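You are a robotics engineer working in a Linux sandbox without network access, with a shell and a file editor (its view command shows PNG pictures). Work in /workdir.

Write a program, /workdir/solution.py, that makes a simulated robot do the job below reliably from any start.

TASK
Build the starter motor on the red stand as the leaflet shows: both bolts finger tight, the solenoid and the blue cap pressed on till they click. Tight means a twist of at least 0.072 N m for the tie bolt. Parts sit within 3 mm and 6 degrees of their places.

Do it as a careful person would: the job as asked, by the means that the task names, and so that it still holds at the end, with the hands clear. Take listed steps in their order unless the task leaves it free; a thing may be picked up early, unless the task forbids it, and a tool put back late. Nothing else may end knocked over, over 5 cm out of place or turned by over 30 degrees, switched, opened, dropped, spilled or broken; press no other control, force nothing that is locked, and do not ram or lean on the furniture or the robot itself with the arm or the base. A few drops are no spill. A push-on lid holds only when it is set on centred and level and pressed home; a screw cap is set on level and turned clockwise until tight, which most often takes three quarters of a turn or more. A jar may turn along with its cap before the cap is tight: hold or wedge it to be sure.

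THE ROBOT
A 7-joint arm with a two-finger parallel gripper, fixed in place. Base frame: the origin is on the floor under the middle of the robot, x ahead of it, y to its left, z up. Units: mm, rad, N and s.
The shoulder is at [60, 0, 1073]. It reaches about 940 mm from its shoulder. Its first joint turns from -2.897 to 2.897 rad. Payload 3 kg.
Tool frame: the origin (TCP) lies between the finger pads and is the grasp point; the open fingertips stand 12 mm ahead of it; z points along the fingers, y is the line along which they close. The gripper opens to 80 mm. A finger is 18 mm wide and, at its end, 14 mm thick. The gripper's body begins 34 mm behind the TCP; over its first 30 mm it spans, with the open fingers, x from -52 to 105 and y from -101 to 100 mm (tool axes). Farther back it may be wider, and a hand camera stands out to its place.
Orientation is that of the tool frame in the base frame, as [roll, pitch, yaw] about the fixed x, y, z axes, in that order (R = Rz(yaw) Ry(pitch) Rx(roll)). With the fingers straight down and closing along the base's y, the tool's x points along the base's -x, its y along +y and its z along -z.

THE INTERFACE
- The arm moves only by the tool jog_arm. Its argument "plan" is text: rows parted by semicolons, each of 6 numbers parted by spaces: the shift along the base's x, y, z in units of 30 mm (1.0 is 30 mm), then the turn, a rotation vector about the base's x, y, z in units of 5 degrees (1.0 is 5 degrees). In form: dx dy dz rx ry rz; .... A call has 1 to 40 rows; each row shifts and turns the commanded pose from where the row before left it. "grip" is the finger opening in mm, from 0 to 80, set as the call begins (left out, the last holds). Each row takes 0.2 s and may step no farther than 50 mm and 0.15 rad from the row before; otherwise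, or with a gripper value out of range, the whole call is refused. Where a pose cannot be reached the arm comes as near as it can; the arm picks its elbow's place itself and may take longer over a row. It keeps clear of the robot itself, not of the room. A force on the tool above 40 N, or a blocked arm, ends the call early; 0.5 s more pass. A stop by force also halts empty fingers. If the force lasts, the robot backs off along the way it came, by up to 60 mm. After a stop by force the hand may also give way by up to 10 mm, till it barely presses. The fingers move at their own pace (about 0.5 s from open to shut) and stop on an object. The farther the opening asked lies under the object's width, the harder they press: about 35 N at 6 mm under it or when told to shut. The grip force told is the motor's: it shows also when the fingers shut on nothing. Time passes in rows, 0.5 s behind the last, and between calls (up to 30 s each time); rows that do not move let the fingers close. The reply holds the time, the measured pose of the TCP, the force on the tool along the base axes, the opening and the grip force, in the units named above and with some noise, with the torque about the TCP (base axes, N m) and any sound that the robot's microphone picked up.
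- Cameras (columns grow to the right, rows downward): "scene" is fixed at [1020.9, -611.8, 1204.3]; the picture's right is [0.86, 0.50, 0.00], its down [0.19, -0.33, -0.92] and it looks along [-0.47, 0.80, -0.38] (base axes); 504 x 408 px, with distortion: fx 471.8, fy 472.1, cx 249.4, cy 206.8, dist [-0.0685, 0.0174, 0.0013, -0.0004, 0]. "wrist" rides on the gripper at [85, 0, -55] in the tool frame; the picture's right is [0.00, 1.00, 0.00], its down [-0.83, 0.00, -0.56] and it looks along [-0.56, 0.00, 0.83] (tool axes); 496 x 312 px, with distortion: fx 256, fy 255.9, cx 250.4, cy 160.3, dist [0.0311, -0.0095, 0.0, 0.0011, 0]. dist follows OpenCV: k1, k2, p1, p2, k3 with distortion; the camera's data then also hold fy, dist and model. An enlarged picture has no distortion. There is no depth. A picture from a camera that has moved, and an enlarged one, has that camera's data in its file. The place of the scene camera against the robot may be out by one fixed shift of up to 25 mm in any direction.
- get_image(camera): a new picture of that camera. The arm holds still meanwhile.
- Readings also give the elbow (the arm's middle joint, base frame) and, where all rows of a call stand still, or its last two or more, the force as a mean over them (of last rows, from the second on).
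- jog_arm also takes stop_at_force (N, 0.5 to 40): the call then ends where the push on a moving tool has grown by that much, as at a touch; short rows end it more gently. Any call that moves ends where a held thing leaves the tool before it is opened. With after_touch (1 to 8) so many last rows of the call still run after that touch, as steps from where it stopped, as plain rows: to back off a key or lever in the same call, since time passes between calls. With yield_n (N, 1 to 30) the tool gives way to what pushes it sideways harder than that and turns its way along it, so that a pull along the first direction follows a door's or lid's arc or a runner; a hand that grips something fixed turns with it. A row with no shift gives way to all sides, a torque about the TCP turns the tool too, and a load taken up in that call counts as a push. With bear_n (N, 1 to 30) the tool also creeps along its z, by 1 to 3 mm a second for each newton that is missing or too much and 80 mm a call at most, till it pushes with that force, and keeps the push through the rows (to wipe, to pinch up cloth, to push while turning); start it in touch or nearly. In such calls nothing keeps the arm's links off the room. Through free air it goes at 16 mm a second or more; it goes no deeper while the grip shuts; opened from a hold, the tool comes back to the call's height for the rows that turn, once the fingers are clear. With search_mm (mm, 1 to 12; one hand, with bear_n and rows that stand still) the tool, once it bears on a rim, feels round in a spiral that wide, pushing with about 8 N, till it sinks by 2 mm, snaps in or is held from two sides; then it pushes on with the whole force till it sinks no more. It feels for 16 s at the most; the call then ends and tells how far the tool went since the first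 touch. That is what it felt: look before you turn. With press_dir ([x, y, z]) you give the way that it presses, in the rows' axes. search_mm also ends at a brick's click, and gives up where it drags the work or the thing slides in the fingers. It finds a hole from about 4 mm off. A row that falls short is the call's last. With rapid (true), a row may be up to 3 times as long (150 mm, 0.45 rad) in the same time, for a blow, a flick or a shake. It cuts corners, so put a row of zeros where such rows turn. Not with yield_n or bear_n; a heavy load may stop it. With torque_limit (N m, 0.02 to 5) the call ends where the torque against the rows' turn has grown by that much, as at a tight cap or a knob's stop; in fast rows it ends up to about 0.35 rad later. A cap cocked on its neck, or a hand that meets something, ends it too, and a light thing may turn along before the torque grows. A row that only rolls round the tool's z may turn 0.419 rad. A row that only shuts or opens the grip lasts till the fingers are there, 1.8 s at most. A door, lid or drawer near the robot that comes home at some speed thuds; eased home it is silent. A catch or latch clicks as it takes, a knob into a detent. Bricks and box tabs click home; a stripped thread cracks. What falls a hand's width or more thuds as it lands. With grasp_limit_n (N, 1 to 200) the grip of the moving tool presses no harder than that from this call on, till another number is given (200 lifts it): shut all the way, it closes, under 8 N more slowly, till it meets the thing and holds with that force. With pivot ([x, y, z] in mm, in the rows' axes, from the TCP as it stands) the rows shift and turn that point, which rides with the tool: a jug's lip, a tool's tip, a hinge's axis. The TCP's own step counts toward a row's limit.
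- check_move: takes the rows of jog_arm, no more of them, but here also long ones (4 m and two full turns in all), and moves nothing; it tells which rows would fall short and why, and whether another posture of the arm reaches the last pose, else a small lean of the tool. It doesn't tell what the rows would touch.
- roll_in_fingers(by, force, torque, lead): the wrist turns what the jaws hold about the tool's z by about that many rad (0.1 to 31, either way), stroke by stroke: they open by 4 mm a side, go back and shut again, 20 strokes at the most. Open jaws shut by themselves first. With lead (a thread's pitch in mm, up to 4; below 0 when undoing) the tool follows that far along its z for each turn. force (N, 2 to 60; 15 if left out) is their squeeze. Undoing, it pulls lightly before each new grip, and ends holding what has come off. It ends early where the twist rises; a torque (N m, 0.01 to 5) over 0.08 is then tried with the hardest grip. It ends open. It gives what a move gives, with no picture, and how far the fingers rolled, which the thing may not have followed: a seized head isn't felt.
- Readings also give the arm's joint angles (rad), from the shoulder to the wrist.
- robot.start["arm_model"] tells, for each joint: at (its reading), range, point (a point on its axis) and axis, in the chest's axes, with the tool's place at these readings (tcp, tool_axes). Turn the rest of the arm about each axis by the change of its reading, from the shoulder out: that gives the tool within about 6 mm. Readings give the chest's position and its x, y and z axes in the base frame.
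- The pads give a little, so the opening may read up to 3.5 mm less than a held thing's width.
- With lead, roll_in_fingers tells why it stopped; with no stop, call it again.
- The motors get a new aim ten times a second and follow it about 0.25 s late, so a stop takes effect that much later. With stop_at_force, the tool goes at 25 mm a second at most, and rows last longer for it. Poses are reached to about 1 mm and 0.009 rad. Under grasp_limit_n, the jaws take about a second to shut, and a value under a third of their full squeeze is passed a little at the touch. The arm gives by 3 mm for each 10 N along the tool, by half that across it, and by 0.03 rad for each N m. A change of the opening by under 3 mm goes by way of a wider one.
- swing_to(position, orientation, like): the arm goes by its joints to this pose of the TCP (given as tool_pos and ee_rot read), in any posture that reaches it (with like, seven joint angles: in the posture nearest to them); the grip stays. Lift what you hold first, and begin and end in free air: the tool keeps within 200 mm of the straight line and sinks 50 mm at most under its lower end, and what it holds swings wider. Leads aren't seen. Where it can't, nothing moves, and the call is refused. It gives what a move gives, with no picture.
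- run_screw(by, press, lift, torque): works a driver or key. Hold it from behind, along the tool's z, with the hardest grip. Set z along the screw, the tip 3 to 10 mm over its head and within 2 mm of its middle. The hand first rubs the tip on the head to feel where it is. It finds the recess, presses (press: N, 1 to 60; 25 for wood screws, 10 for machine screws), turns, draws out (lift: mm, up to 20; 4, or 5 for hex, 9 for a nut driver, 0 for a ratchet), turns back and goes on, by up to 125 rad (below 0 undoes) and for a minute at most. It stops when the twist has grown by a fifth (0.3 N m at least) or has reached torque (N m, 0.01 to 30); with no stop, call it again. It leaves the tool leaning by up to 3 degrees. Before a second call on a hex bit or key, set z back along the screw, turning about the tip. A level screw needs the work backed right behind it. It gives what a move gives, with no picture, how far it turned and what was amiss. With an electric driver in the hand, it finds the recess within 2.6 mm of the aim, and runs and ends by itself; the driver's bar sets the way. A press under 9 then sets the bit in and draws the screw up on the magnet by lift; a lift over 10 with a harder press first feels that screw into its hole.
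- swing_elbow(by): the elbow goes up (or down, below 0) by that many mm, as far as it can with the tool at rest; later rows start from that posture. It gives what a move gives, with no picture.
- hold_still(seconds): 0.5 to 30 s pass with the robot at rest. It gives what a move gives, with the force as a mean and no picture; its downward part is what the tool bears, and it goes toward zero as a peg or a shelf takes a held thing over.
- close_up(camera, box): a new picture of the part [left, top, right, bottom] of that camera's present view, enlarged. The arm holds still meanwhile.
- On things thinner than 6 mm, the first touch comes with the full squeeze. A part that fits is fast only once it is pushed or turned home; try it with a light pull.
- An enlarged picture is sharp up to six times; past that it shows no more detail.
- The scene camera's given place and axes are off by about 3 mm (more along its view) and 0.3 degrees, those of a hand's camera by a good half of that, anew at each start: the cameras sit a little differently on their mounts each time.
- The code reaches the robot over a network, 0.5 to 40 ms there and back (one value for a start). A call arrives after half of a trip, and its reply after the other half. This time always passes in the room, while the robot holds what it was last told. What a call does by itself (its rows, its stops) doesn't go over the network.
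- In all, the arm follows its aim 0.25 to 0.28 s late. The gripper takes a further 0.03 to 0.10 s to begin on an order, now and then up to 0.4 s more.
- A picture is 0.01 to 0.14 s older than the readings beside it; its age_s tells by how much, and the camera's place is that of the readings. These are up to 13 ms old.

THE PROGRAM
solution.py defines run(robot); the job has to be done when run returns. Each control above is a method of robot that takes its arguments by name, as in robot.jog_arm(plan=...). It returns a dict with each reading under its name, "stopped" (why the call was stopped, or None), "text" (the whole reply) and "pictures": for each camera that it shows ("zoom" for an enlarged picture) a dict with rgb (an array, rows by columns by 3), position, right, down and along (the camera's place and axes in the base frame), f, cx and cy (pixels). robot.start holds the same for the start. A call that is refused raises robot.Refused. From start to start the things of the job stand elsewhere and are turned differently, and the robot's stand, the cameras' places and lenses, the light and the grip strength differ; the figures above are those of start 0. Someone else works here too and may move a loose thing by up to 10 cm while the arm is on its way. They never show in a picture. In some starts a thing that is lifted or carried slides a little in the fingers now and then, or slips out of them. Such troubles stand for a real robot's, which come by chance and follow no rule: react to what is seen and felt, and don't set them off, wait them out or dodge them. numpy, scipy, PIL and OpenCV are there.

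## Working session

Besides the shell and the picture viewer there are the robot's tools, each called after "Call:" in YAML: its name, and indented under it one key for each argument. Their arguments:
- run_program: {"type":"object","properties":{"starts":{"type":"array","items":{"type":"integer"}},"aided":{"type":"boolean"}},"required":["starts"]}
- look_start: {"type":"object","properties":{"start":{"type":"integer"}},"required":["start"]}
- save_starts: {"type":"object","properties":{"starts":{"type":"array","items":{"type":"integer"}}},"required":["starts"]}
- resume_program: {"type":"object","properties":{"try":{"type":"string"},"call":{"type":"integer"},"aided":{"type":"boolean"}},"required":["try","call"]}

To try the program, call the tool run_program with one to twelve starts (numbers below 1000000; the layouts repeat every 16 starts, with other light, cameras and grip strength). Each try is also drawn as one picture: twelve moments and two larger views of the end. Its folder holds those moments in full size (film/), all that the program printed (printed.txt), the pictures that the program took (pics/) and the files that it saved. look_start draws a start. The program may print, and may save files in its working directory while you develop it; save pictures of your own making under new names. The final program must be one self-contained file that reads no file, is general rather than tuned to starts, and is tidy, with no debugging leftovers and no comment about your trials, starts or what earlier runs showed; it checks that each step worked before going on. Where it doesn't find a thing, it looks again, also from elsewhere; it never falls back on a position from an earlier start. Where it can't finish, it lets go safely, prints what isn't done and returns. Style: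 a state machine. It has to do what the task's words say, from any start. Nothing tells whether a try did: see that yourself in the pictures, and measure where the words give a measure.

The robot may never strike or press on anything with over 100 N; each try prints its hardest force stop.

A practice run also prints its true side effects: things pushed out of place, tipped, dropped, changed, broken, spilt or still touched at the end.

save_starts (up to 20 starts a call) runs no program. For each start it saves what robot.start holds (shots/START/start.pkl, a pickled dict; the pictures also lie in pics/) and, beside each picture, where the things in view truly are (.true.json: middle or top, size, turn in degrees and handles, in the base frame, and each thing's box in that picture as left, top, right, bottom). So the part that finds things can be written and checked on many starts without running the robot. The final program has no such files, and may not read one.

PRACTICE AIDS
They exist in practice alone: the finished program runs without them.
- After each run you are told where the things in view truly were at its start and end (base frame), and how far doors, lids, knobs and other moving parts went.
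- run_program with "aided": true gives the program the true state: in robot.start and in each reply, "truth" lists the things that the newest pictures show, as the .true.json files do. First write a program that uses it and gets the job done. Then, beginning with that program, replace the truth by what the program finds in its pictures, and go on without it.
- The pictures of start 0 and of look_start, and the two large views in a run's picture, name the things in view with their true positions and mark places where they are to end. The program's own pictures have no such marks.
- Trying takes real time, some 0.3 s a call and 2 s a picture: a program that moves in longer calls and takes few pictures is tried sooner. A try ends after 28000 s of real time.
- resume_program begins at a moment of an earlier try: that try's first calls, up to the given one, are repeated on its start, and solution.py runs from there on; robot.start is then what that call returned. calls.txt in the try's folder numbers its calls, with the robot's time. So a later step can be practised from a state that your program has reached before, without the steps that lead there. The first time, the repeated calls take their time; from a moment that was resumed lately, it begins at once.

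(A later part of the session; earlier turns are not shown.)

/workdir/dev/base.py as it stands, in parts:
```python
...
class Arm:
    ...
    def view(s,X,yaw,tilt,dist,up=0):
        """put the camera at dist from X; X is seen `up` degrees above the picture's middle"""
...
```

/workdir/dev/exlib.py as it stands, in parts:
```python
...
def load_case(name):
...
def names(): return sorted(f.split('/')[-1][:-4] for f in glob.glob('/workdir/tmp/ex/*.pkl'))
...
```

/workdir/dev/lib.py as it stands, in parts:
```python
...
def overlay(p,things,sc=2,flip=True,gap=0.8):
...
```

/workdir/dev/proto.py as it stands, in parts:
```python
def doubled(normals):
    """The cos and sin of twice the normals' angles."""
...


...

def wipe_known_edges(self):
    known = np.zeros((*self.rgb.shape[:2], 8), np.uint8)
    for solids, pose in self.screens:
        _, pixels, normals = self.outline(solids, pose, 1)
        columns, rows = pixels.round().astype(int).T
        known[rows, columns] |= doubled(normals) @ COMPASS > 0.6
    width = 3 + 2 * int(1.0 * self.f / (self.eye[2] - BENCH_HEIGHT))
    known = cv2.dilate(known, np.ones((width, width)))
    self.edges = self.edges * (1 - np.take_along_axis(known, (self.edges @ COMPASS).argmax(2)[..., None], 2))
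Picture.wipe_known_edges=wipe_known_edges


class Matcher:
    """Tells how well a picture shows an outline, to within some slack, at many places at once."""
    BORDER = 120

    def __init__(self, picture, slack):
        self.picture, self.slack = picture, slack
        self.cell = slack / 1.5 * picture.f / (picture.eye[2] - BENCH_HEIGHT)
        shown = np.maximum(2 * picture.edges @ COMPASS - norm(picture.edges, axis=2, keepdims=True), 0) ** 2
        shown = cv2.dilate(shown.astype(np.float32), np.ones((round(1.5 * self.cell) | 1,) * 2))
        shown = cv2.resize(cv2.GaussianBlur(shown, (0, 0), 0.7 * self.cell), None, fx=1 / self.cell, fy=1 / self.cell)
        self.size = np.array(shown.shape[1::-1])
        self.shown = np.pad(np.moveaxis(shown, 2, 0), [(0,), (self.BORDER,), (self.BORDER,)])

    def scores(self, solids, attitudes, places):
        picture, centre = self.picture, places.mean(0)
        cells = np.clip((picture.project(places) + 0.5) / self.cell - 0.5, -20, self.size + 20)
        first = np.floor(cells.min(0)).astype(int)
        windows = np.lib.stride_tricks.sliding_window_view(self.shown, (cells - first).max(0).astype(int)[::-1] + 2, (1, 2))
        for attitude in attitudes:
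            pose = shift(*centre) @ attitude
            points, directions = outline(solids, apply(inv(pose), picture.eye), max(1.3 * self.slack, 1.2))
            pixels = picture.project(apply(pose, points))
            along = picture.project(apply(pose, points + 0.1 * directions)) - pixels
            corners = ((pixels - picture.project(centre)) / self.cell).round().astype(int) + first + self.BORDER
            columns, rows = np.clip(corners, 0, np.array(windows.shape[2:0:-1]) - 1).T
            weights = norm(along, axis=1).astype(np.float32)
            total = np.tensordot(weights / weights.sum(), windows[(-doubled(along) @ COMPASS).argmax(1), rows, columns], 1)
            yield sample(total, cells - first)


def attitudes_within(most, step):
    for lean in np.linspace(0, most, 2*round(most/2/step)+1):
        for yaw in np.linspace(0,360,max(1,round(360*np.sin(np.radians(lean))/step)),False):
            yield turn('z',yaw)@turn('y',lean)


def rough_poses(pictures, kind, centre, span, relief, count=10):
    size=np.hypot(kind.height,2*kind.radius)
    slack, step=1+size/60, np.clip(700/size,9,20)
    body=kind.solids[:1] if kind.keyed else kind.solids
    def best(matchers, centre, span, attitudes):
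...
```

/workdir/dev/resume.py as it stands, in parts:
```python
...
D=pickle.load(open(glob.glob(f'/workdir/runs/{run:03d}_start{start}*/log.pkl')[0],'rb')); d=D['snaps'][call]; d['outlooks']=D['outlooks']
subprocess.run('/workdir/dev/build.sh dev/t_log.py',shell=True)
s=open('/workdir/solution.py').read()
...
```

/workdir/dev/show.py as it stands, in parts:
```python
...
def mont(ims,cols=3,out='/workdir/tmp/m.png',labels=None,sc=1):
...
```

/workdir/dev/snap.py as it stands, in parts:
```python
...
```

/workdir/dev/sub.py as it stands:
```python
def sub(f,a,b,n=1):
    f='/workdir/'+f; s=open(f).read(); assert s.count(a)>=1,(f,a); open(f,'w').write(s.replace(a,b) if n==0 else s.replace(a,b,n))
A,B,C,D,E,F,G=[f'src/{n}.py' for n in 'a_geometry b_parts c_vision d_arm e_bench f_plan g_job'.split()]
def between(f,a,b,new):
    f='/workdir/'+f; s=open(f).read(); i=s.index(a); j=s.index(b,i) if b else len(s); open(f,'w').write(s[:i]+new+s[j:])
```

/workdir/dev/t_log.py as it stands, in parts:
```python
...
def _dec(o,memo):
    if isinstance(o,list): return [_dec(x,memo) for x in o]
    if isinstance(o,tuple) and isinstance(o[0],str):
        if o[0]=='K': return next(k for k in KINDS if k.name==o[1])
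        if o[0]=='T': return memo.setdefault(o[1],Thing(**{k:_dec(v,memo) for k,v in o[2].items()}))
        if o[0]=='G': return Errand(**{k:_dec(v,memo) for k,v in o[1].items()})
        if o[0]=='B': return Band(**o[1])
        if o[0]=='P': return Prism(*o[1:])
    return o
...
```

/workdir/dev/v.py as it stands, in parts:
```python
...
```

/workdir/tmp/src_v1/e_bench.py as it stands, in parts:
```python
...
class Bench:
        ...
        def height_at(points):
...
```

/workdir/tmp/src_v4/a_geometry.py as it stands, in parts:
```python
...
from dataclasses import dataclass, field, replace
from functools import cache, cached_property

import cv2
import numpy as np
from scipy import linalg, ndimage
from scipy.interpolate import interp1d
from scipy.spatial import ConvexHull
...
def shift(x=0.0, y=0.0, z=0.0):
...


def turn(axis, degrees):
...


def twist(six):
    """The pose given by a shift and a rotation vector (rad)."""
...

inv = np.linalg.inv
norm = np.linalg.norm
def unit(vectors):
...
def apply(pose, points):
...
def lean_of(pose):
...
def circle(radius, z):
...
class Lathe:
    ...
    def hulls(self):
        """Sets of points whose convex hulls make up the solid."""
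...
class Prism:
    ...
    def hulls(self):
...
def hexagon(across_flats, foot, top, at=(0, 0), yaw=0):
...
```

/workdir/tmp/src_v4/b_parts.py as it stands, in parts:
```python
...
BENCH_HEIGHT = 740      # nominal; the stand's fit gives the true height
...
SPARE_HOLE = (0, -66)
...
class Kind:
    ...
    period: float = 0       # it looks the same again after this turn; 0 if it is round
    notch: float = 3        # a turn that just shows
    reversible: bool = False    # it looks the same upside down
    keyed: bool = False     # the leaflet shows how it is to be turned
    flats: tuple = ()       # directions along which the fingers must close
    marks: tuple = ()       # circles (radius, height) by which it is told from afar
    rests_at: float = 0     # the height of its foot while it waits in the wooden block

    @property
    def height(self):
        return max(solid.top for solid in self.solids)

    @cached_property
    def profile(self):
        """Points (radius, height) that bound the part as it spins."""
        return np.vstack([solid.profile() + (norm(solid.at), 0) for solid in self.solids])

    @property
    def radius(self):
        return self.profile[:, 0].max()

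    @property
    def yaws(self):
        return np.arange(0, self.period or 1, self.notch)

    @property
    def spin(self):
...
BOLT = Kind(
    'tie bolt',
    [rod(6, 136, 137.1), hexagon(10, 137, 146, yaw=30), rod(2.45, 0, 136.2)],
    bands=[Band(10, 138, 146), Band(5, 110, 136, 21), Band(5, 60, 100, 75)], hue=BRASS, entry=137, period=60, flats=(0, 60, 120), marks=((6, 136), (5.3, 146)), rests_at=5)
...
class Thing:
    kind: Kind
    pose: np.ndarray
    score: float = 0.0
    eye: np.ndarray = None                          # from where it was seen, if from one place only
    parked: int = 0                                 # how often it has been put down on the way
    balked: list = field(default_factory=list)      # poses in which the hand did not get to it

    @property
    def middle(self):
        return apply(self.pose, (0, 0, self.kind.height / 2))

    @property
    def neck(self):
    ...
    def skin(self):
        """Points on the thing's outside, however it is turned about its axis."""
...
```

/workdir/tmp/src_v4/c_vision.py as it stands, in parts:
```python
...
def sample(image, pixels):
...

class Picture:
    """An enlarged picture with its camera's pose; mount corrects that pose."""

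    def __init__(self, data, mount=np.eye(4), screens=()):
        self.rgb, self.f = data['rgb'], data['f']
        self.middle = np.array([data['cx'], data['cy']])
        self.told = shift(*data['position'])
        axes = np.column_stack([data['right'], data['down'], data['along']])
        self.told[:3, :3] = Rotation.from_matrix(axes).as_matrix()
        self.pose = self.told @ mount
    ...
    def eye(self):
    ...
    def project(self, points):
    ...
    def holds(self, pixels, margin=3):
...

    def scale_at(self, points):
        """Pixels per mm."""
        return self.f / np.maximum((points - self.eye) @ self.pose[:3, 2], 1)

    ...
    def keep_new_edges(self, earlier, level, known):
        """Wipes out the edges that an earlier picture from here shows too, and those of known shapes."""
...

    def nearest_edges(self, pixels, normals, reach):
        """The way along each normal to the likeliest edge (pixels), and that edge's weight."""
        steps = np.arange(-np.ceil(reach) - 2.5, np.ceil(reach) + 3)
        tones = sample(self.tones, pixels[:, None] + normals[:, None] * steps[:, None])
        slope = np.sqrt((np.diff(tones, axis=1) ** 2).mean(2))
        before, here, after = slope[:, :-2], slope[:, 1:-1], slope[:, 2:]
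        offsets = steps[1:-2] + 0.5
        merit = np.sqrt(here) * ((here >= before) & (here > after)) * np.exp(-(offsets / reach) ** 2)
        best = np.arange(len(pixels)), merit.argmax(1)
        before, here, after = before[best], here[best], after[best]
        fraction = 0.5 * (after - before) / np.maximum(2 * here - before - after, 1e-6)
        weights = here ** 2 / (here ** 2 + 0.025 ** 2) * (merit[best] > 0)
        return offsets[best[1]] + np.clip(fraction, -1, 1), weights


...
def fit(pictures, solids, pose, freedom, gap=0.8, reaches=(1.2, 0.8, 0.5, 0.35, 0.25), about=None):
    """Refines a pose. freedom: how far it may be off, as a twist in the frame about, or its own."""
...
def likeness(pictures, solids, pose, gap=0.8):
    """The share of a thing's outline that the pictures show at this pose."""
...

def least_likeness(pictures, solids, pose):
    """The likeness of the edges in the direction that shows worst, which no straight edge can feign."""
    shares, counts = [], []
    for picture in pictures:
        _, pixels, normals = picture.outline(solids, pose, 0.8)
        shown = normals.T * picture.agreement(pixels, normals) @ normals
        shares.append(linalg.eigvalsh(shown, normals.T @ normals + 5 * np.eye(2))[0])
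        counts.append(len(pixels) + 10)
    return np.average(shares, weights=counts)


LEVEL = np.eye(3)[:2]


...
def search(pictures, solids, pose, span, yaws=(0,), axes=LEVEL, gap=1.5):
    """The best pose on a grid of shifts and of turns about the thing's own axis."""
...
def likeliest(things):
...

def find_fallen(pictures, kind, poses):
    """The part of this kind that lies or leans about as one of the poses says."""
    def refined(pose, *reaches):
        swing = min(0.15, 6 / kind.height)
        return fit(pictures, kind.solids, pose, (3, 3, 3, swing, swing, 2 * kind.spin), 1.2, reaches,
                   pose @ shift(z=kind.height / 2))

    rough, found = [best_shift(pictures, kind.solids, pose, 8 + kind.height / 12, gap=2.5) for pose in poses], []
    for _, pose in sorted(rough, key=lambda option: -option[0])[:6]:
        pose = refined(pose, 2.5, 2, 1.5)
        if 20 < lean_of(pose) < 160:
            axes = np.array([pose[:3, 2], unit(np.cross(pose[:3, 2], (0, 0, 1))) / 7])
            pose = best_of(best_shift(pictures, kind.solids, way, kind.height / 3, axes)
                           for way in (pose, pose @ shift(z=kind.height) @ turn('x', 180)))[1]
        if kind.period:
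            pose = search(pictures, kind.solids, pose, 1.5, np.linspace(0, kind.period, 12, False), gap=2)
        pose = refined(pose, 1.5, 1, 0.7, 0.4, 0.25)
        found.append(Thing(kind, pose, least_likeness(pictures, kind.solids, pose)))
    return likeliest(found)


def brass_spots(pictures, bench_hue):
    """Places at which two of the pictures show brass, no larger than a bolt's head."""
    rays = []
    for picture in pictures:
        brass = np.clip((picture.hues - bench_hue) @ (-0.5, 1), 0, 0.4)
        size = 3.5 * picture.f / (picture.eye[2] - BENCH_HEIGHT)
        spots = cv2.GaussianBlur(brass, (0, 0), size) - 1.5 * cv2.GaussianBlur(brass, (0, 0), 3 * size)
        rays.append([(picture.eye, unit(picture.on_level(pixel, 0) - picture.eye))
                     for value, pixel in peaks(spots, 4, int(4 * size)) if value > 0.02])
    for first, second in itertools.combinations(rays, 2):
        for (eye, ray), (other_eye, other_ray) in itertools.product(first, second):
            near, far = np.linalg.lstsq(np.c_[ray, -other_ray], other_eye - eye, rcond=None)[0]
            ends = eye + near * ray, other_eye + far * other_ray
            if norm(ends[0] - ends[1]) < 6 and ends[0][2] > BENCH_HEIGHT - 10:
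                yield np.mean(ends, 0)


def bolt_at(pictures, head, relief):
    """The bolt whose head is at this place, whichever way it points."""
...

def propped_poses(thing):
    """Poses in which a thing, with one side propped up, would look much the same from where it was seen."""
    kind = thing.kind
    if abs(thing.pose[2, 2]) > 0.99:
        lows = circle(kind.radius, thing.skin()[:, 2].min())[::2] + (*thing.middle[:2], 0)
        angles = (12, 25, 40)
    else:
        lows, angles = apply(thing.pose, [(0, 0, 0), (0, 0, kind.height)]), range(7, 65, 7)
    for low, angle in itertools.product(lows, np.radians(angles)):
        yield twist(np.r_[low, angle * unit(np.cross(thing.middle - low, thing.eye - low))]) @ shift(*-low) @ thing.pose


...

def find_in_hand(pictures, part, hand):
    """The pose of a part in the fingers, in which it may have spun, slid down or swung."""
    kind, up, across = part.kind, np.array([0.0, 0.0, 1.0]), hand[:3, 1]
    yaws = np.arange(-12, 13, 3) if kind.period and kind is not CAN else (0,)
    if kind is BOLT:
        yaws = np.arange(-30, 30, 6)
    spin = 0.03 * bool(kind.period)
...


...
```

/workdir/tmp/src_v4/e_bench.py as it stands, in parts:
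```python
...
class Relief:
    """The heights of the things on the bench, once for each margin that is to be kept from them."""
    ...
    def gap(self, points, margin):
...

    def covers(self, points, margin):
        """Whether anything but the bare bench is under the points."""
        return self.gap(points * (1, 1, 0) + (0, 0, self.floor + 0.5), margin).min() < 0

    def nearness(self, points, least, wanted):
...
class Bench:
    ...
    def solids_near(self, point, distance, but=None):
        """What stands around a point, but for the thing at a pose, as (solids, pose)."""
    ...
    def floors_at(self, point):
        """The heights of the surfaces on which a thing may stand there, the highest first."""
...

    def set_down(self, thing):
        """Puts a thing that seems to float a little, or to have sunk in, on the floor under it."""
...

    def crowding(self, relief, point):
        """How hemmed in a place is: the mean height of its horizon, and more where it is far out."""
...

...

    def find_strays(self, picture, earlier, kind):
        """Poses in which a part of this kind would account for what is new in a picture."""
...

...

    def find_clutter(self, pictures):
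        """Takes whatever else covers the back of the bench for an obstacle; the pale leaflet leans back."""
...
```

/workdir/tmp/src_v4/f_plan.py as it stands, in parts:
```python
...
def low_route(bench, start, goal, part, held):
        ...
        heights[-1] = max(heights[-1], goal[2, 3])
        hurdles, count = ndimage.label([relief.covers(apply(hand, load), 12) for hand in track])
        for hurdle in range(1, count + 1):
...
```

View /workdir/tmp/m.png

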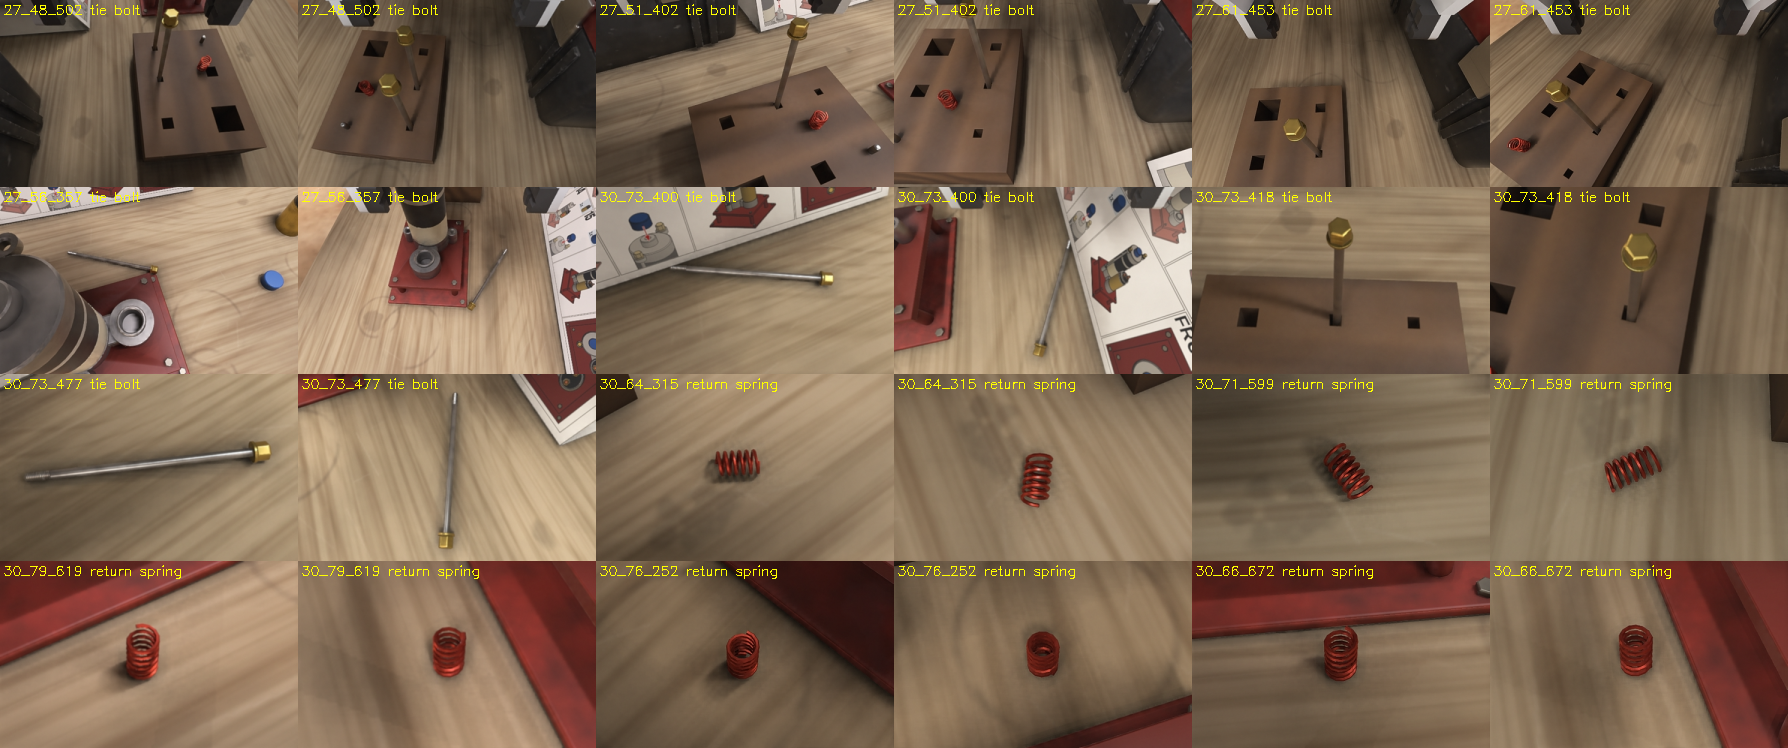

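```bash
cd /workdir/dev && python3 - <<'E'
from sub import *
sub(C,'''class Picture:
''','''def doubled(directions):
    """The cos and sin of twice the angles of these unit vectors."""
    x, y = np.moveaxis(directions, -1, 0)
    return np.stack([x * x - y * y, 2 * x * y], -1)


COMPASS = circle(1, 0)[::2, :2].T   # eight directions of an edge, doubled


class Picture:
''')
between(C,'    def wipe_known_edges','    def nearest_edges','''    def wipe_known_edges(self):
        """Wipes out the edges of the things that are known to be in view."""
        known = np.zeros((*self.rgb.shape[:2], 8), np.uint8)
        for solids, pose in self.screens:
            _, pixels, normals = self.outline(solids, pose, 1)
            columns, rows = pixels.round().astype(int).T
            known[rows, columns] |= doubled(normals) @ COMPASS > 0.6
        known = cv2.dilate(known, np.ones((3 + 2 * int(self.scale),) * 2))
        self.edges = self.edges * (1 - np.take_along_axis(known, (self.edges @ COMPASS).argmax(2)[..., None], 2))

    def outline(self, solids, pose, gap, whole=False):
        """The points of a thing's edges, their pixels and normals; if whole, also those out of sight."""
        back = inv(pose)
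        screens = [(others, back @ where) for others, where in self.screens if not whole]
        points, directions = outline(solids, apply(back, self.eye), gap, screens)
        pixels = self.project(apply(pose, points))
        along = self.project(apply(pose, points + 0.1 * directions)) - pixels
        lengths = norm(along, axis=1) + 1e-9
        normals = along[:, ::-1] * (1, -1) / lengths[:, None]
        shares = lengths / (0.1 * self.scale_at(apply(pose, points)).max(initial=0.1))
        keep = (np.diff(np.floor(np.cumsum(shares)), prepend=0) > 0) & (self.holds(pixels) | whole)
        return points[keep], pixels[keep], normals[keep]

    def agreement(self, pixels, normals, blur=0):
        """How well the picture's edges run across the normals at these pixels (-1 to 1)."""
        edges = cv2.GaussianBlur(self.edges, (0, 0), blur) if blur else self.edges
        return (sample(edges, pixels) * doubled(normals)).sum(-1)

''')
sub(C,'''    def scale_at(self, points):
        """Pixels per mm."""
''','''    @property
    def scale(self):
        """Pixels per mm on the bench."""
        return self.f / (self.eye[2] - BENCH_HEIGHT)

    def scale_at(self, points):
''')
sub(C,"3.5 * picture.f / (picture.eye[2] - BENCH_HEIGHT)","3.5 * picture.scale")
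between(C,'def least_likeness','LEVEL =','''def least_likeness(pictures, solids, pose):
    """The likeness of the edges in the direction that shows worst, which no straight edge can feign."""
    shares, counts = [], []
    for picture in pictures:
        _, pixels, normals = picture.outline(solids, pose, 0.8)
        lacking = max(0.4 * len(picture.outline(solids, pose, 0.8, whole=True)[0]) - len(pixels), 10)
        shown = normals.T * picture.agreement(pixels, normals) @ normals
        shares.append(linalg.eigvalsh(shown, normals.T @ normals + lacking / 2 * np.eye(2))[0])
        counts.append(len(pixels) + 10)
    return np.average(shares, weights=counts)


''')
between(C,'def find_fallen','def brass_spots','''class Matcher:
    """Tells how well a picture shows an outline, to within some slack, at many places at once."""
    BORDER = 120

    def __init__(self, picture, slack):
        self.picture, self.slack, self.cell = picture, slack, picture.scale * slack / 1.5
        shown = np.maximum(2 * picture.edges @ COMPASS - norm(picture.edges, axis=2, keepdims=True), 0) ** 2
        shown = cv2.dilate(shown.astype(np.float32), np.ones((round(1.5 * self.cell) | 1,) * 2))
        shown = cv2.resize(cv2.GaussianBlur(shown, (0, 0), 0.7 * self.cell), None, fx=1 / self.cell, fy=1 / self.cell)
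        self.size = np.array(shown.shape[1::-1])
        self.shown = np.pad(np.moveaxis(shown, 2, 0), [(0,), (self.BORDER,), (self.BORDER,)])

    def scores(self, solids, attitudes, places):
        """For each attitude of the solids: their scores at all the places."""
        picture, centre = self.picture, places.mean(0)
        cells = np.clip((picture.project(places) + 0.5) / self.cell - 0.5, -20, self.size + 20)
        first = np.floor(cells.min(0)).astype(int)
        windows = sliding_window_view(self.shown, (cells - first).max(0).astype(int)[::-1] + 2, (1, 2))
        for attitude in attitudes:
            _, pixels, normals = picture.outline(solids, shift(*centre) @ attitude, max(self.slack, 1.2), whole=True)
            corners = ((pixels - picture.project(centre)) / self.cell).round().astype(int) + first + self.BORDER
            columns, rows = np.clip(corners, 0, np.array(windows.shape[2:0:-1]) - 1).T
            yield sample(windows[(doubled(normals) @ COMPASS).argmax(1), rows, columns].mean(0), cells - first)


def leanings(most, step):
    """Turns that lean an upright axis by up to so much, all round."""
    for lean in np.linspace(0, most, 2 * round(most / 2 / step) + 1):
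        for yaw in np.linspace(0, 360, max(1, round(360 * np.sin(np.radians(lean)) / step)), False):
            yield turn('z', yaw) @ turn('y', lean)


def cube(centre, span, gap):
    return centre + np.mgrid[-span:span:gap, -span:span:gap, -span:span:gap].reshape(3, -1).T


def best_matches(matchers, kind, turns, places):
    """For each turn of a part: the part with its middle at the place that suits best. The best come first."""
    attitudes = [turned @ shift(z=-kind.height / 2) for turned in turns]
    body, found = kind.solids[:1] if kind.keyed else kind.solids, []
    for attitude, *scores in zip(attitudes, *(matcher.scores(body, attitudes, places) for matcher in matchers)):
        found.append(Thing(kind, shift(*places[sum(scores).argmax()]) @ attitude, sum(scores).max()))
    return sorted(found, key=lambda thing: -thing.score)


def find_fallen(pictures, kind, places, possible):
    """The likeliest poses of a part that has its middle near one of the places, however it lies or leans."""
    step, rough, fine = np.clip(700 / kind.size, 9, 20), [], []
    matchers = [Matcher(picture, kind.slack) for picture in pictures]
    for thing in best_matches(matchers, kind, leanings(90 if kind.reversible else 180, step), places):
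        if len(rough) < 10 and possible(thing) and not any(
                norm(thing.middle - other.middle) < kind.size / 8 and lean_of(inv(other.pose) @ thing.pose) < 1.8 * step
                for other in rough):
            rough.append(thing)
    matchers = [Matcher(picture, kind.slack / 3) for picture in pictures]
    for thing in rough:
        turns = [shift(*-thing.pose[:3, 3]) @ thing.pose @ turned for turned in leanings(1.1 * step, step / 3.3)]
        near = cube(thing.middle, 1.7 * kind.slack, kind.slack / 4)
        fine += itertools.islice(filter(possible, best_matches(matchers, kind, turns, near)), 1)
    swing = min(0.15, 8 / kind.height)
    for thing in sorted(fine, key=lambda thing: -thing.score)[:4]:
        yaws = np.linspace(0, kind.period, 12 if kind.period else 1, False)
        pose = search(pictures, kind.solids, thing.pose, 1.5, yaws, gap=2)
        pose = fit(pictures, kind.solids, pose, (3, 3, 3, swing, swing, 2 * kind.spin), 1.2,
                   about=pose @ shift(z=kind.height / 2))
        yield Thing(kind, pose, least_likeness(pictures, kind.solids, pose))


''')
between(C,'def propped_poses','def find_in_hand','')
sub(A,"import numpy as np\n","import numpy as np\nfrom numpy.lib.stride_tricks import sliding_window_view\n")
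sub(B,'''    @property
    def yaws(self):''','''    @property
    def size(self):
        return np.hypot(self.height, 2 * self.radius)

    @property
    def slack(self):
        """By how much a first, rough match of its outline may be off."""
        return 1 + self.size / 60

    @property
    def yaws(self):''')
sub(B,"    eye: np.ndarray = None                          # from where it was seen, if from one place only\n","")
between(E,'    def set_down','    def crowding','''    def hovering(self, thing):
        """How far a thing's lowest point is above the floor under it."""
        lowest = min(thing.skin(), key=lambda point: point[2])
        return lowest[2] - next((floor for floor in self.floors_at(lowest) if floor < thing.middle[2]), self.height)

    def bears(self, relief, thing):
        """Whether a thing can be at rest like this: it neither floats nor pierces the floor."""
        holes = np.vstack([self.stand[:3, 3], apply(self.block, [(0, 0, 0), (*SPARE_HOLE, 0)])])
        in_hole = lean_of(thing.pose) < 20 and norm((holes - thing.pose[:3, 3])[:, :2], axis=1).min() < 10
        return relief.gap(thing.skin(), 4).min() < 3 and (in_hole or self.hovering(thing) > -6)

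    def set_down(self, pictures, thing):
        """The pose of a thing laid flat on the floor under it, if the pictures bear that out."""
        solids, middle, axis = thing.kind.solids, shift(*thing.middle), thing.pose[:3, 2]
        miss = min((lean_of(rest) - lean_of(thing.pose) for rest in thing.kind.rests), key=abs)
        righting = twist(np.r_[0, 0, 0, np.radians(miss) * unit(np.cross((0, 0, 1), axis))])
        flat = Thing(thing.kind, middle @ righting @ inv(middle) @ thing.pose)
        pose = fit(pictures, solids, shift(z=-self.hovering(flat)) @ flat.pose, (2, 2, 0, 0, 0, 0.03), about=middle)
        return pose if likeness(pictures, solids, pose) > 0.8 * likeness(pictures, solids, thing.pose) else thing.pose

''')
between(E,'    def find_strays','    def find_clutter','''    def find_changes(self, pictures, earlier_pictures, kind):
        """The places at which the pictures show something new of a part's size, each after its score."""
        relief, total, count = self.relief(), 0, 0.5
        places = apply(self.stand, np.mgrid[slice(*self.X_RANGE, 5), -235:330:5, 5:260:10].reshape(3, -1).T)
        places = places[(relief.gap(places, 0) > 0) & (relief.gap(places, 4) < kind.size / 2)]
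        places = places[Relief(self.chart, self.clutter, []).height_at(places) < 30]
        things = [hull for thing in self.loose + self.fitted for hull in thing.hulls()]
        for picture, earlier in zip(pictures, earlier_pictures):
            (fingers, hand), blur = picture.screens[0], picture.scale * kind.size / 4
            fingers = [apply(hand, finger.hulls()[0] * (1.2, 0.92, 1.1)) for finger in fingers]
            picture.keep_new_edges(earlier, self.height, things + fingers)
            news = cv2.GaussianBlur(norm(picture.edges, axis=2), (0, 0), blur)
            if kind is not BOLT:    # a lone straight edge counts for little
                news -= 0.7 * norm(cv2.GaussianBlur(picture.edges, (0, 0), blur), axis=2)
            pixels = picture.project(places)
            total, count = total + blur * sample(news, pixels) * picture.holds(pixels), count + picture.holds(pixels)
        scores = total / count
        for _ in range(3):
            place = places[scores.argmax()]
            yield scores.max(), place
            scores[norm((places - place)[:, :2], axis=1) < 25 + kind.size / 2] = 0

    def find_stray(self, pictures, kind, centre, span):
        """The likeliest part of this kind, not known yet, that the pictures show around a place."""
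        relief = self.relief()
        if kind is BOLT:
            heads = [head for head in brass_spots(pictures, self.hue) if not self.solids_near(head, 1)]
            found = [bolt_at(pictures, head, relief) for head in heads[:6]]
        else:
            places = cube(centre, span, 0.8 * kind.slack)
            margin = next(margin for margin in relief.MARGINS if margin > kind.size / 4)
            borne = (relief.gap(places, margin) < kind.size / 2) & (places[:, 2] > self.height)
            found = find_fallen(pictures, kind, np.vstack([places[borne], centre]), partial(self.bears, relief))
        stray = likeliest([Thing(kind, shift(*centre)), *found])
        if kind.reversible and lean_of(stray.pose) > 90:
            stray.pose = stray.pose @ shift(z=kind.height) @ turn('x', 180)
        return stray

''')
sub(E,'''    def covers(self, points, margin):
        """Whether anything but the bare bench is under the points."""
        return self.gap(points * (1, 1, 0) + (0, 0, self.floor + 0.5), margin).min() < 0
''','''    def height_at(self, points, margin=0):
        """How high above the bench the things under the points reach."""
        return points[..., 2] - self.floor - self.gap(points, margin)
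''')
sub(F,"relief.covers(apply(hand, load), 12)","relief.height_at(apply(hand, load), 12).max() > 0.5")
sub(A,"from functools import cache, cached_property","from functools import cache, cached_property, partial")
E
cat > e1.py <<'E'
from exlib import *
ims=[];lab=[]
N=[a for a in sys.argv[1:] if '_' in a] or names()[int(sys.argv[1])::2]
for n in N:
    b,k,P,c,acc=load_case(n)
    if n.startswith('30_74') and int(n[-3:])>660 or k is BOLT and n.startswith('27_48_4'): continue
    t0=time.time()
    for p in P: p.wipe_known_edges()
    best=b.find_stray(P,k,c,50); t1=time.time(); q=b.set_down(P,best)
    print(n,k.name.split()[-1][:4],f'{t1-t0:.0f}s {best.score:.2f} lean {lean_of(best.pose):.0f}',f'> {lean_of(q):.0f}' if q is not best.pose else '',apply(inv(b.stand),best.middle).round().astype(int).tolist(),'' if acc is None else f'| {least_likeness(P,k.solids,acc):.2f} d{norm(Thing(k,acc).middle-best.middle):.1f} lean {lean_of(acc):.0f}',flush=True)
    for p in P[:2]: ims.append(cv2.resize(overlay(p,[(k.solids,q)],1).copy(),None,fx=.6,fy=.6,interpolation=cv2.INTER_AREA)); lab.append(f'{n} {best.score:.2f}')
if len(ims)<50: mont(ims,6,labels=lab)
E
export OMP_NUM_THREADS=1 OPENBLAS_NUM_THREADS=1; (timeout 570 python3 e1.py 0 > ../tmp/e0.txt 2>&1 &  timeout 570 python3 e1.py 1 > ../tmp/e1.txt 2>&1; wait); sort ../tmp/e0.txt ../tmp/e1.txt
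```

```text
                                                                   ~~~~~~~~^^^^^
                                                                   ~~~~~~~~^^^^^
                                               ~~~~^^^^^^^^
                                               ~~~~^^^^^^^^
                ~~~~~~~~~^^^
                ~~~~~~~~~^^^
    X=pickle.load(open(f'/workdir/tmp/ex/{name}.pkl','rb')); b,e,h=bench_at(X,0); P=[]
    X=pickle.load(open(f'/workdir/tmp/ex/{name}.pkl','rb')); b,e,h=bench_at(X,0); P=[]
    b,k,P,c,acc=load_case(n)
    b,k,P,c,acc=load_case(n)
    for k,v in d['bench'].items(): setattr(b,k,_dec(v,memo))
    for k,v in d['bench'].items(): setattr(b,k,_dec(v,memo))
  File "/workdir/dev/e1.py", line 5, in <module>
  File "/workdir/dev/e1.py", line 5, in <module>
  File "/workdir/dev/exlib.py", line 4, in load_case
  File "/workdir/dev/exlib.py", line 4, in load_case
  File "/workdir/dev/snap.py", line 10, in bench_at
  File "/workdir/dev/snap.py", line 10, in bench_at
  File "<string>", line 10, in _dec
  File "<string>", line 10, in _dec
  File "<string>", line 13, in _dec
  File "<string>", line 13, in _dec
27_48_173 gear 7s 0.48 lean 0  [-3, 14, 104] | 0.47 d24.9 lean 0
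27_48_204 gear 7s 0.52 lean 0  [-11, -10, 104] | 0.51 d0.0 lean 0
27_48_502 bolt 4s 0.27 lean 15  [-210, 59, 81] | -0.28 d92.2 lean 88
27_49_233 disc 5s 0.81 lean 0 > 0 [50, 119, 6] | 0.81 d0.0 lean 0
27_51_225 disc 4s 0.81 lean 0 > 0 [249, 42, 7] | 0.81 d0.0 lean 0
27_51_402 bolt 2s 0.42 lean 9  [-223, 77, 77] | -0.18 d32.8 lean 88
27_53_126 carr 8s 0.56 lean 136  [-123, 107, 29] 
27_53_130 carr 8s 0.52 lean 135  [-123, 107, 30] 
27_53_134 carr 8s 0.55 lean 136  [-123, 107, 30] 
27_53_149 carr 9s 0.09 lean 82  [-30, 13, 103] 
27_53_153 carr 8s 0.52 lean 135  [-123, 107, 30] 
27_53_157 carr 8s 0.59 lean 136  [-123, 107, 30] 
27_56_288 ring 5s 0.58 lean 1 > 0 [239, -96, 8] | 0.59 d0.2 lean 1
27_56_357 bolt 2s 0.57 lean 86 > 89 [47, 109, 3] | -0.05 d28.9 lean 89
27_59_334 ring 7s 0.65 lean 1 > 0 [12, -109, 8] | 0.66 d0.1 lean 1
27_59_357 ring 7s 0.66 lean 0 > 0 [15, -107, 8] | 0.67 d0.0 lean 0
27_59_381 ring 7s 0.63 lean 1 > 0 [17, -101, 8] | 0.63 d0.0 lean 1
27_60_166 gear 6s 0.38 lean 0 > 0 [-185, -85, 6] | 0.39 d0.0 lean 0
27_60_338 arma 8s 0.11 lean 32  [12, -10, 159] 
27_60_354 arma 9s 0.08 lean 95  [-48, 12, 49] 
27_60_358 arma 8s 0.04 lean 150  [4, 31, 57] | 0.00 d38.7 lean 90
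27_61_148 gear 6s 0.42 lean 2 > 0 [-165, -68, 6] | 0.53 d0.3 lean 0
27_61_355 brac 8s 0.56 lean 1 > 0 [232, 34, 14] | 0.56 d0.3 lean 1
27_61_445 bolt 1s 0.00 lean 0  [30, 34, 96] 
27_61_449 bolt 1s 0.00 lean 0  [-41, -5, 82] 
27_61_453 bolt 5s 0.36 lean 3  [-233, 60, 88] | 0.11 d48.1 lean 89
Traceback (most recent call last):
Traceback (most recent call last):
TypeError: Thing.__init__() got an unexpected keyword argument 'eye'
TypeError: Thing.__init__() got an unexpected keyword argument 'eye'
```

```bash
cd /workdir/dev && python3 - <<'E'
from sub import *
sub('dev/t_log.py',"for k,v in o[2].items()}))","for k,v in o[2].items() if k!='eye'}))")
sub(E,'''        """Whether a thing can be at rest like this: it neither floats nor pierces the floor."""
''','''        """Whether a thing can be at rest like this: it is no known one, and neither floats nor pierces the floor."""
        if any(other.kind is thing.kind and norm(other.middle - thing.middle) < 8 for other in self.loose + self.fitted):
            return False
''')
E
sed -i "s|    if n.startswith('30_74')|    if n.startswith('27') and len(N)>20 or n.startswith('30_74')|" e1.py
export OMP_NUM_THREADS=1 OPENBLAS_NUM_THREADS=1; (timeout 570 python3 e1.py 0 > ../tmp/e0.txt 2>&1 &  timeout 570 python3 e1.py 1 > ../tmp/e1.txt 2>&1; wait); sort ../tmp/e0.txt ../tmp/e1.txt
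```

```text
  ret = um.true_divide(
  yield sample(windows[(doubled(normals) @ COMPASS).argmax(1), rows, columns].mean(0), cells - first)
numpy/_core/_methods.py:136: RuntimeWarning: invalid value encountered in divide
/workdir/src/c_vision.py:276: RuntimeWarning: Mean of empty slice.
30_64_101 driv 9s 0.45 lean 91 > 90 [1, 127, 18] | 0.37 d1.1 lean 92
30_64_137 driv 10s 0.44 lean 91 > 90 [-172, -168, 18] | 0.42 d0.6 lean 91
30_64_174 carr 7s 0.14 lean 132 > 136 [-15, -7, 88] | 0.04 d15.2 lean 2
30_64_269 core 6s 0.59 lean 0 > 0 [167, -130, 28] | 0.61 d0.4 lean 0
30_64_315 spri 3s 0.53 lean 88 > 90 [-132, -91, 5] | 0.36 d1.2 lean 92
30_64_334 spri 4s 0.47 lean 89 > 90 [-62, -149, 6] | 0.47 d0.5 lean 89
30_65_130 carr 9s 0.42 lean 36  [-35, -20, 77] | 0.14 d65.8 lean 72
30_65_148 core 7s 0.52 lean 6  [43, -35, 78] 
30_65_164 core 8s 0.37 lean 178  [43, -36, 72] | 0.47 d5.9 lean 0
30_65_210 spri 4s 0.00 lean 72 > 90 [-40, -1, 15] 
30_65_214 spri 4s 0.00 lean 0  [-45, -29, 65] 
30_65_218 spri 4s 0.58 lean 1 > 0 [-236, 60, 63] | 0.44 d0.7 lean 1
30_66_104 driv 10s 0.57 lean 89 > 90 [-190, 133, 18] | 0.57 d0.6 lean 90
30_66_115 driv 10s 0.48 lean 90 > 90 [-158, 197, 18] 
30_66_130 driv 9s 0.45 lean 90 > 90 [-158, 196, 19] | 0.45 d0.3 lean 91
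30_66_203 carr 9s 0.59 lean 1 > 0 [-89, -15, 33] | 0.60 d0.9 lean 1
30_66_617 core 7s 0.55 lean 0 > 0 [96, 97, 29] | 0.55 d0.5 lean 0
30_66_672 spri 4s 0.54 lean 1 > 0 [38, -86, 10] | 0.55 d0.3 lean 1
30_68_137 carr 8s 0.54 lean 127  [-124, -34, 29] | 0.43 d1.4 lean 131
30_68_166 core 6s 0.56 lean 0 > 0 [134, 5, 29] | 0.54 d0.7 lean 1
30_68_216 spri 4s 0.48 lean 90 > 90 [-90, -44, 5] | 0.42 d0.6 lean 90
30_69_106 driv 8s 0.66 lean 1 > 0 [-2, 127, 30] | 0.66 d0.1 lean 0
30_69_247 core 6s 0.53 lean 1 > 0 [142, -46, 29] | 0.53 d0.6 lean 1
30_69_294 spri 4s 0.48 lean 88 > 90 [33, 95, 6] | 0.39 d0.4 lean 92
30_69_303 spri 4s 0.35 lean 90  [53, 119, 8] 
30_69_319 spri 4s 0.44 lean 90 > 90 [52, 119, 6] | 0.39 d0.2 lean 90
30_69_328 spri 3s 0.02 lean 76  [186, 79, 5] 
30_69_343 spri 4s 0.39 lean 87 > 90 [53, 120, 6] | 0.40 d1.0 lean 90
30_69_352 spri 3s 0.01 lean 80  [187, 81, 2] 
30_69_367 spri 4s 0.40 lean 86 > 90 [71, 116, 5] | 0.39 d0.9 lean 91
30_70_114 carr 8s 0.11 lean 35  [-15, -18, 122] | -0.00 d50.4 lean 3
30_70_184 core 6s 0.68 lean 0 > 0 [179, -34, 27] | 0.66 d0.6 lean 0
30_70_237 spri 4s 0.00 lean 0 > 0 [-42, 11, 75] | 0.39 d14.9 lean 1
30_71_129 carr 8s 0.56 lean 2 > 0 [-5, 90, 33] | 0.56 d0.5 lean 1
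30_71_294 arma 10s 0.42 lean 91 > 90 [-128, 37, 21] | 0.39 d0.3 lean 90
30_71_305 arma 10s 0.41 lean 92 > 90 [-117, -39, 21] | 0.30 d0.2 lean 89
30_71_314 arma 8s 0.41 lean 90 > 90 [-193, -164, 20] | 0.37 d1.1 lean 90
30_71_375 ring 6s 0.68 lean 1 > 0 [-105, -112, 8] | 0.69 d0.5 lean 1
30_71_599 spri 3s 0.43 lean 88 > 90 [-134, -87, 6] | 0.47 d0.7 lean 91
30_73_291 ring 5s 0.61 lean 1 > 0 [184, 135, 8] | 0.64 d0.3 lean 1
30_73_319 ring 5s 0.66 lean 2 > 0 [189, 136, 8] | 0.65 d0.7 lean 1
30_73_382 bolt 3s 0.11 lean 0 > 89 [19, 87, 385] 
30_73_400 bolt 7s 0.66 lean 89 > 89 [76, 189, 5] | 0.28 d0.0 lean 89
30_73_418 bolt 4s 0.65 lean 2  [-230, 67, 77] | 0.59 d0.0 lean 2
30_73_477 bolt 4s 0.66 lean 87 > 89 [219, 119, 3] | 0.07 d3.3 lean 87
30_73_593 core 5s 0.57 lean 0 > 0 [315, -62, 29] | 0.57 d1.3 lean 0
30_73_645 spri 3s 0.09 lean 38  [-174, -243, 7] 
30_73_649 spri 0s 0.00 lean 0  [-132, -242, 74] 
30_73_653 spri 0s 0.00 lean 0  [-43, -241, 208] 
30_73_657 spri 3s 0.11 lean 88 > 90 [-232, -309, 9] 
30_73_661 spri 3s 0.05 lean 80 > 90 [-207, -304, 1] 
30_74_106 driv 9s 0.53 lean 91 > 90 [71, -143, 19] | 0.52 d0.5 lean 90
30_74_292 arma 9s 0.15 lean 171  [-240, -28, 86] 
30_74_297 arma 9s 0.11 lean 87  [-297, 83, 45] 
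30_74_301 arma 10s 0.13 lean 135  [-252, -19, 92] 
30_74_305 arma 9s 0.07 lean 151  [-7, 0, 99] 
30_74_318 arma 9s 0.18 lean 170  [-229, -30, 92] 
30_74_334 arma 9s 0.49 lean 2  [-232, -29, 106] 
30_74_350 arma 10s 0.09 lean 26  [-38, -44, 54] 
30_74_365 arma 10s 0.08 lean 17  [88, -22, 117] 
30_74_523 arma 9s 0.22 lean 10  [-231, -29, 104] 
30_74_527 arma 9s 0.00 lean 0  [-297, 101, 92] 
30_74_531 arma 9s 0.15 lean 49  [-244, -19, 97] 
30_74_535 arma 10s 0.05 lean 98  [-46, -24, 84] 
30_74_547 arma 8s 0.50 lean 1  [-233, -28, 106] 
30_74_562 arma 10s 0.02 lean 33  [-44, 68, 103] | 0.02 d89.3 lean 150
30_74_594 core 6s 0.59 lean 1 > 0 [152, -13, 30] | 0.57 d1.5 lean 1
30_74_643 spri 3s 0.13 lean 88 > 90 [-241, -98, 9] 
30_74_647 spri 3s 0.12 lean 80 > 90 [-245, -92, 10] 
30_74_651 spri 5s 0.43 lean 17  [-40, -46, 47] 
30_74_655 spri 5s 0.08 lean 88  [14, -2, 111] 
30_74_659 spri 4s 0.18 lean 25  [-39, -43, 43] 
30_76_096 driv 9s 0.13 lean 157  [17, -10, 107] | 0.00 d38.7 lean 3
30_76_102 driv 10s 0.15 lean 157  [17, -10, 107] | -0.01 d30.3 lean 2
30_76_108 driv 10s 0.14 lean 158  [14, -8, 94] | -0.01 d25.3 lean 2
30_76_114 driv 10s 0.12 lean 145  [-20, -2, 81] | 0.01 d21.8 lean 2
30_76_120 driv 10s 0.13 lean 40  [1, -17, 97] | 0.02 d28.5 lean 2
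30_76_126 driv 9s 0.14 lean 144  [-21, -3, 81] | 0.03 d29.7 lean 2
30_76_132 driv 10s 0.14 lean 157  [17, -10, 107] | -0.02 d39.4 lean 2
30_76_138 driv 10s 0.16 lean 145  [-21, -2, 81] | -0.01 d26.6 lean 2
30_76_144 driv 10s 0.15 lean 144  [-21, -2, 80] | -0.02 d25.9 lean 2
30_76_150 driv 10s 0.13 lean 159  [14, -7, 90] | -0.01 d22.0 lean 2
30_76_156 driv 10s 0.13 lean 32  [3, -14, 92] | -0.01 d22.2 lean 1
30_76_162 driv 10s 0.15 lean 145  [-22, -3, 86] | 0.05 d31.9 lean 2
30_76_198 core 6s 0.57 lean 0 > 0 [205, -19, 29] | 0.57 d0.9 lean 0
30_76_252 spri 3s 0.60 lean 1 > 0 [-92, 15, 11] | 0.59 d0.8 lean 1
30_78_126 carr 8s 0.11 lean 36  [-18, -11, 122] | 0.01 d49.3 lean 1
30_78_244 core 6s 0.51 lean 79  [195, -99, 16] | 0.49 d2.0 lean 83
30_78_290 spri 4s 0.53 lean 1 > 0 [-285, 19, 63] | 0.44 d0.5 lean 1
30_78_317 spri 4s 0.40 lean 88 > 90 [-103, -74, 6] | 0.34 d0.7 lean 90
30_79_109 driv 9s 0.66 lean 1 > 0 [-119, 132, 30] | 0.64 d0.3 lean 1
30_79_160 carr 8s 0.43 lean 3 > 0 [4, -97, 33] | 0.44 d1.2 lean 1
30_79_570 core 5s 0.53 lean 0 > 0 [246, 19, 29] | 0.55 d1.2 lean 1
30_79_619 spri 4s 0.53 lean 0 > 0 [28, -94, 10] | 0.53 d0.1 lean 1
```

```bash
cd /workdir/dev && python3 e1.py 30_65_148 30_65_164 30_70_237 30_74_651 30_78_244 30_69_328 30_74_334 30_74_523 30_65_214 2>&1 | tail -9
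```

```text
30_65_148 core 7s 0.52 lean 6  [43, -35, 78] 
30_65_164 core 8s 0.37 lean 178  [43, -36, 72] | 0.47 d5.9 lean 0
30_70_237 spri 4s 0.00 lean 0 > 0 [-42, 11, 75] | 0.39 d14.9 lean 1
30_74_651 spri 4s 0.43 lean 17  [-40, -46, 47] 
30_78_244 core 6s 0.51 lean 79  [195, -99, 16] | 0.49 d2.0 lean 83
30_69_328 spri 3s 0.02 lean 76  [186, 79, 5] 
30_74_334 arma 9s 0.49 lean 2  [-232, -29, 106] 
30_74_523 arma 8s 0.22 lean 10  [-231, -29, 104] 
30_65_214 spri 3s 0.00 lean 0  [-45, -29, 65] 
```

View /workdir/tmp/m.png

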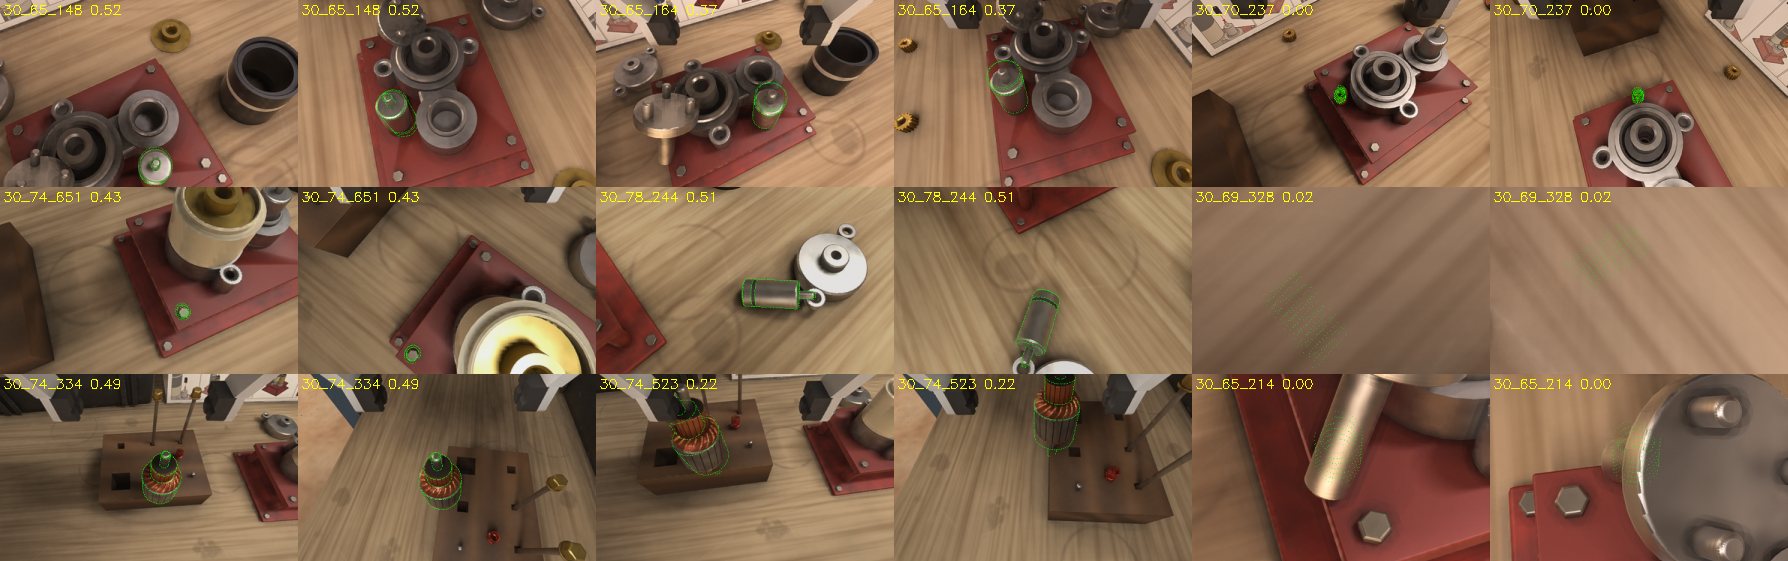

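```bash
cd /workdir/dev && cat > e3.py <<'E'
from exlib import *
for n in ('27_48_173','30_65_148','30_74_651','27_60_358'):
    b,k,P,c,acc=load_case(n)
    for x,y,z in [(x,y,50) for x in(-40,83) for y in(-46,46)]+[(x,y,6) for x in(-55,98) for y in(-60,60)]:
        H=[hexagon(8,0,3)]; T=b.stand@shift(x,y,z)
        if sum(len(p.outline(H,T,0.8)[0])>15 for p in P)<2: continue
        T=search(P,H,T,3,range(0,60,10)); T=fit(P,H,T,(1,1,1,0,0,.1))
        print(n,six(inv(b.stand)@T)[[0,1,2,5]],round(likeness(P,H,T),2),[round(likeness(P,[hexagon(w,0,3)],T),2) for w in (7,7.5,8.5)])
E
python3 e3.py; grep -n "STAND_FOOT" ../src/*.py *.py | cut -c1-140
```

```text
27_48_173 [-39.57  45.34  49.85  30.08] 0.58 [np.float64(0.53), np.float64(0.57), np.float64(0.51)]
30_65_148 [-39.15  45.3   49.83  29.95] 0.61 [np.float64(0.54), np.float64(0.58), np.float64(0.59)]
30_65_148 [ 82.27 -46.04  50.04  29.91] 0.61 [np.float64(0.7), np.float64(0.67), np.float64(0.51)]
30_65_148 [82.16 45.26 50.01 29.98] 0.59 [np.float64(0.63), np.float64(0.64), np.float64(0.54)]
30_74_651 [-39.81 -45.85  50.02  29.89] 0.5 [np.float64(0.63), np.float64(0.56), np.float64(0.43)]
30_74_651 [-39.27  45.46  49.98  29.79] 0.53 [np.float64(0.55), np.float64(0.54), np.float64(0.46)]
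30_74_651 [-55.31 -60.54   6.    30.02] 0.63 [np.float64(0.67), np.float64(0.65), np.float64(0.59)]
30_74_651 [-55.5   59.48   5.99  20.17] 0.37 [np.float64(0.36), np.float64(0.38), np.float64(0.34)]
27_60_358 [-40.13 -45.81  50.04  39.8 ] 0.49 [np.float64(0.45), np.float64(0.47), np.float64(0.49)]
27_60_358 [-39.43  45.15  49.9   20.01] 0.42 [np.float64(0.41), np.float64(0.41), np.float64(0.42)]
27_60_358 [ 82.34 -46.07  50.04  30.07] 0.51 [np.float64(0.55), np.float64(0.54), np.float64(0.46)]
27_60_358 [81.29 45.29 49.8  29.92] 0.56 [np.float64(0.49), np.float64(0.51), np.float64(0.55)]
../src/b_parts.py:19:STAND_FOOT = box(-63.2, 106, -68, 68, 0, 6)
../src/e_bench.py:66:        found = [([*STAND, STAND_FOOT], self.stand)]
../src/e_bench.py:79:        for solid, pose in ((STAND_FOOT, self.stand), (STAND[-1], self.stand), (BLOCK[0], self.block)):
```

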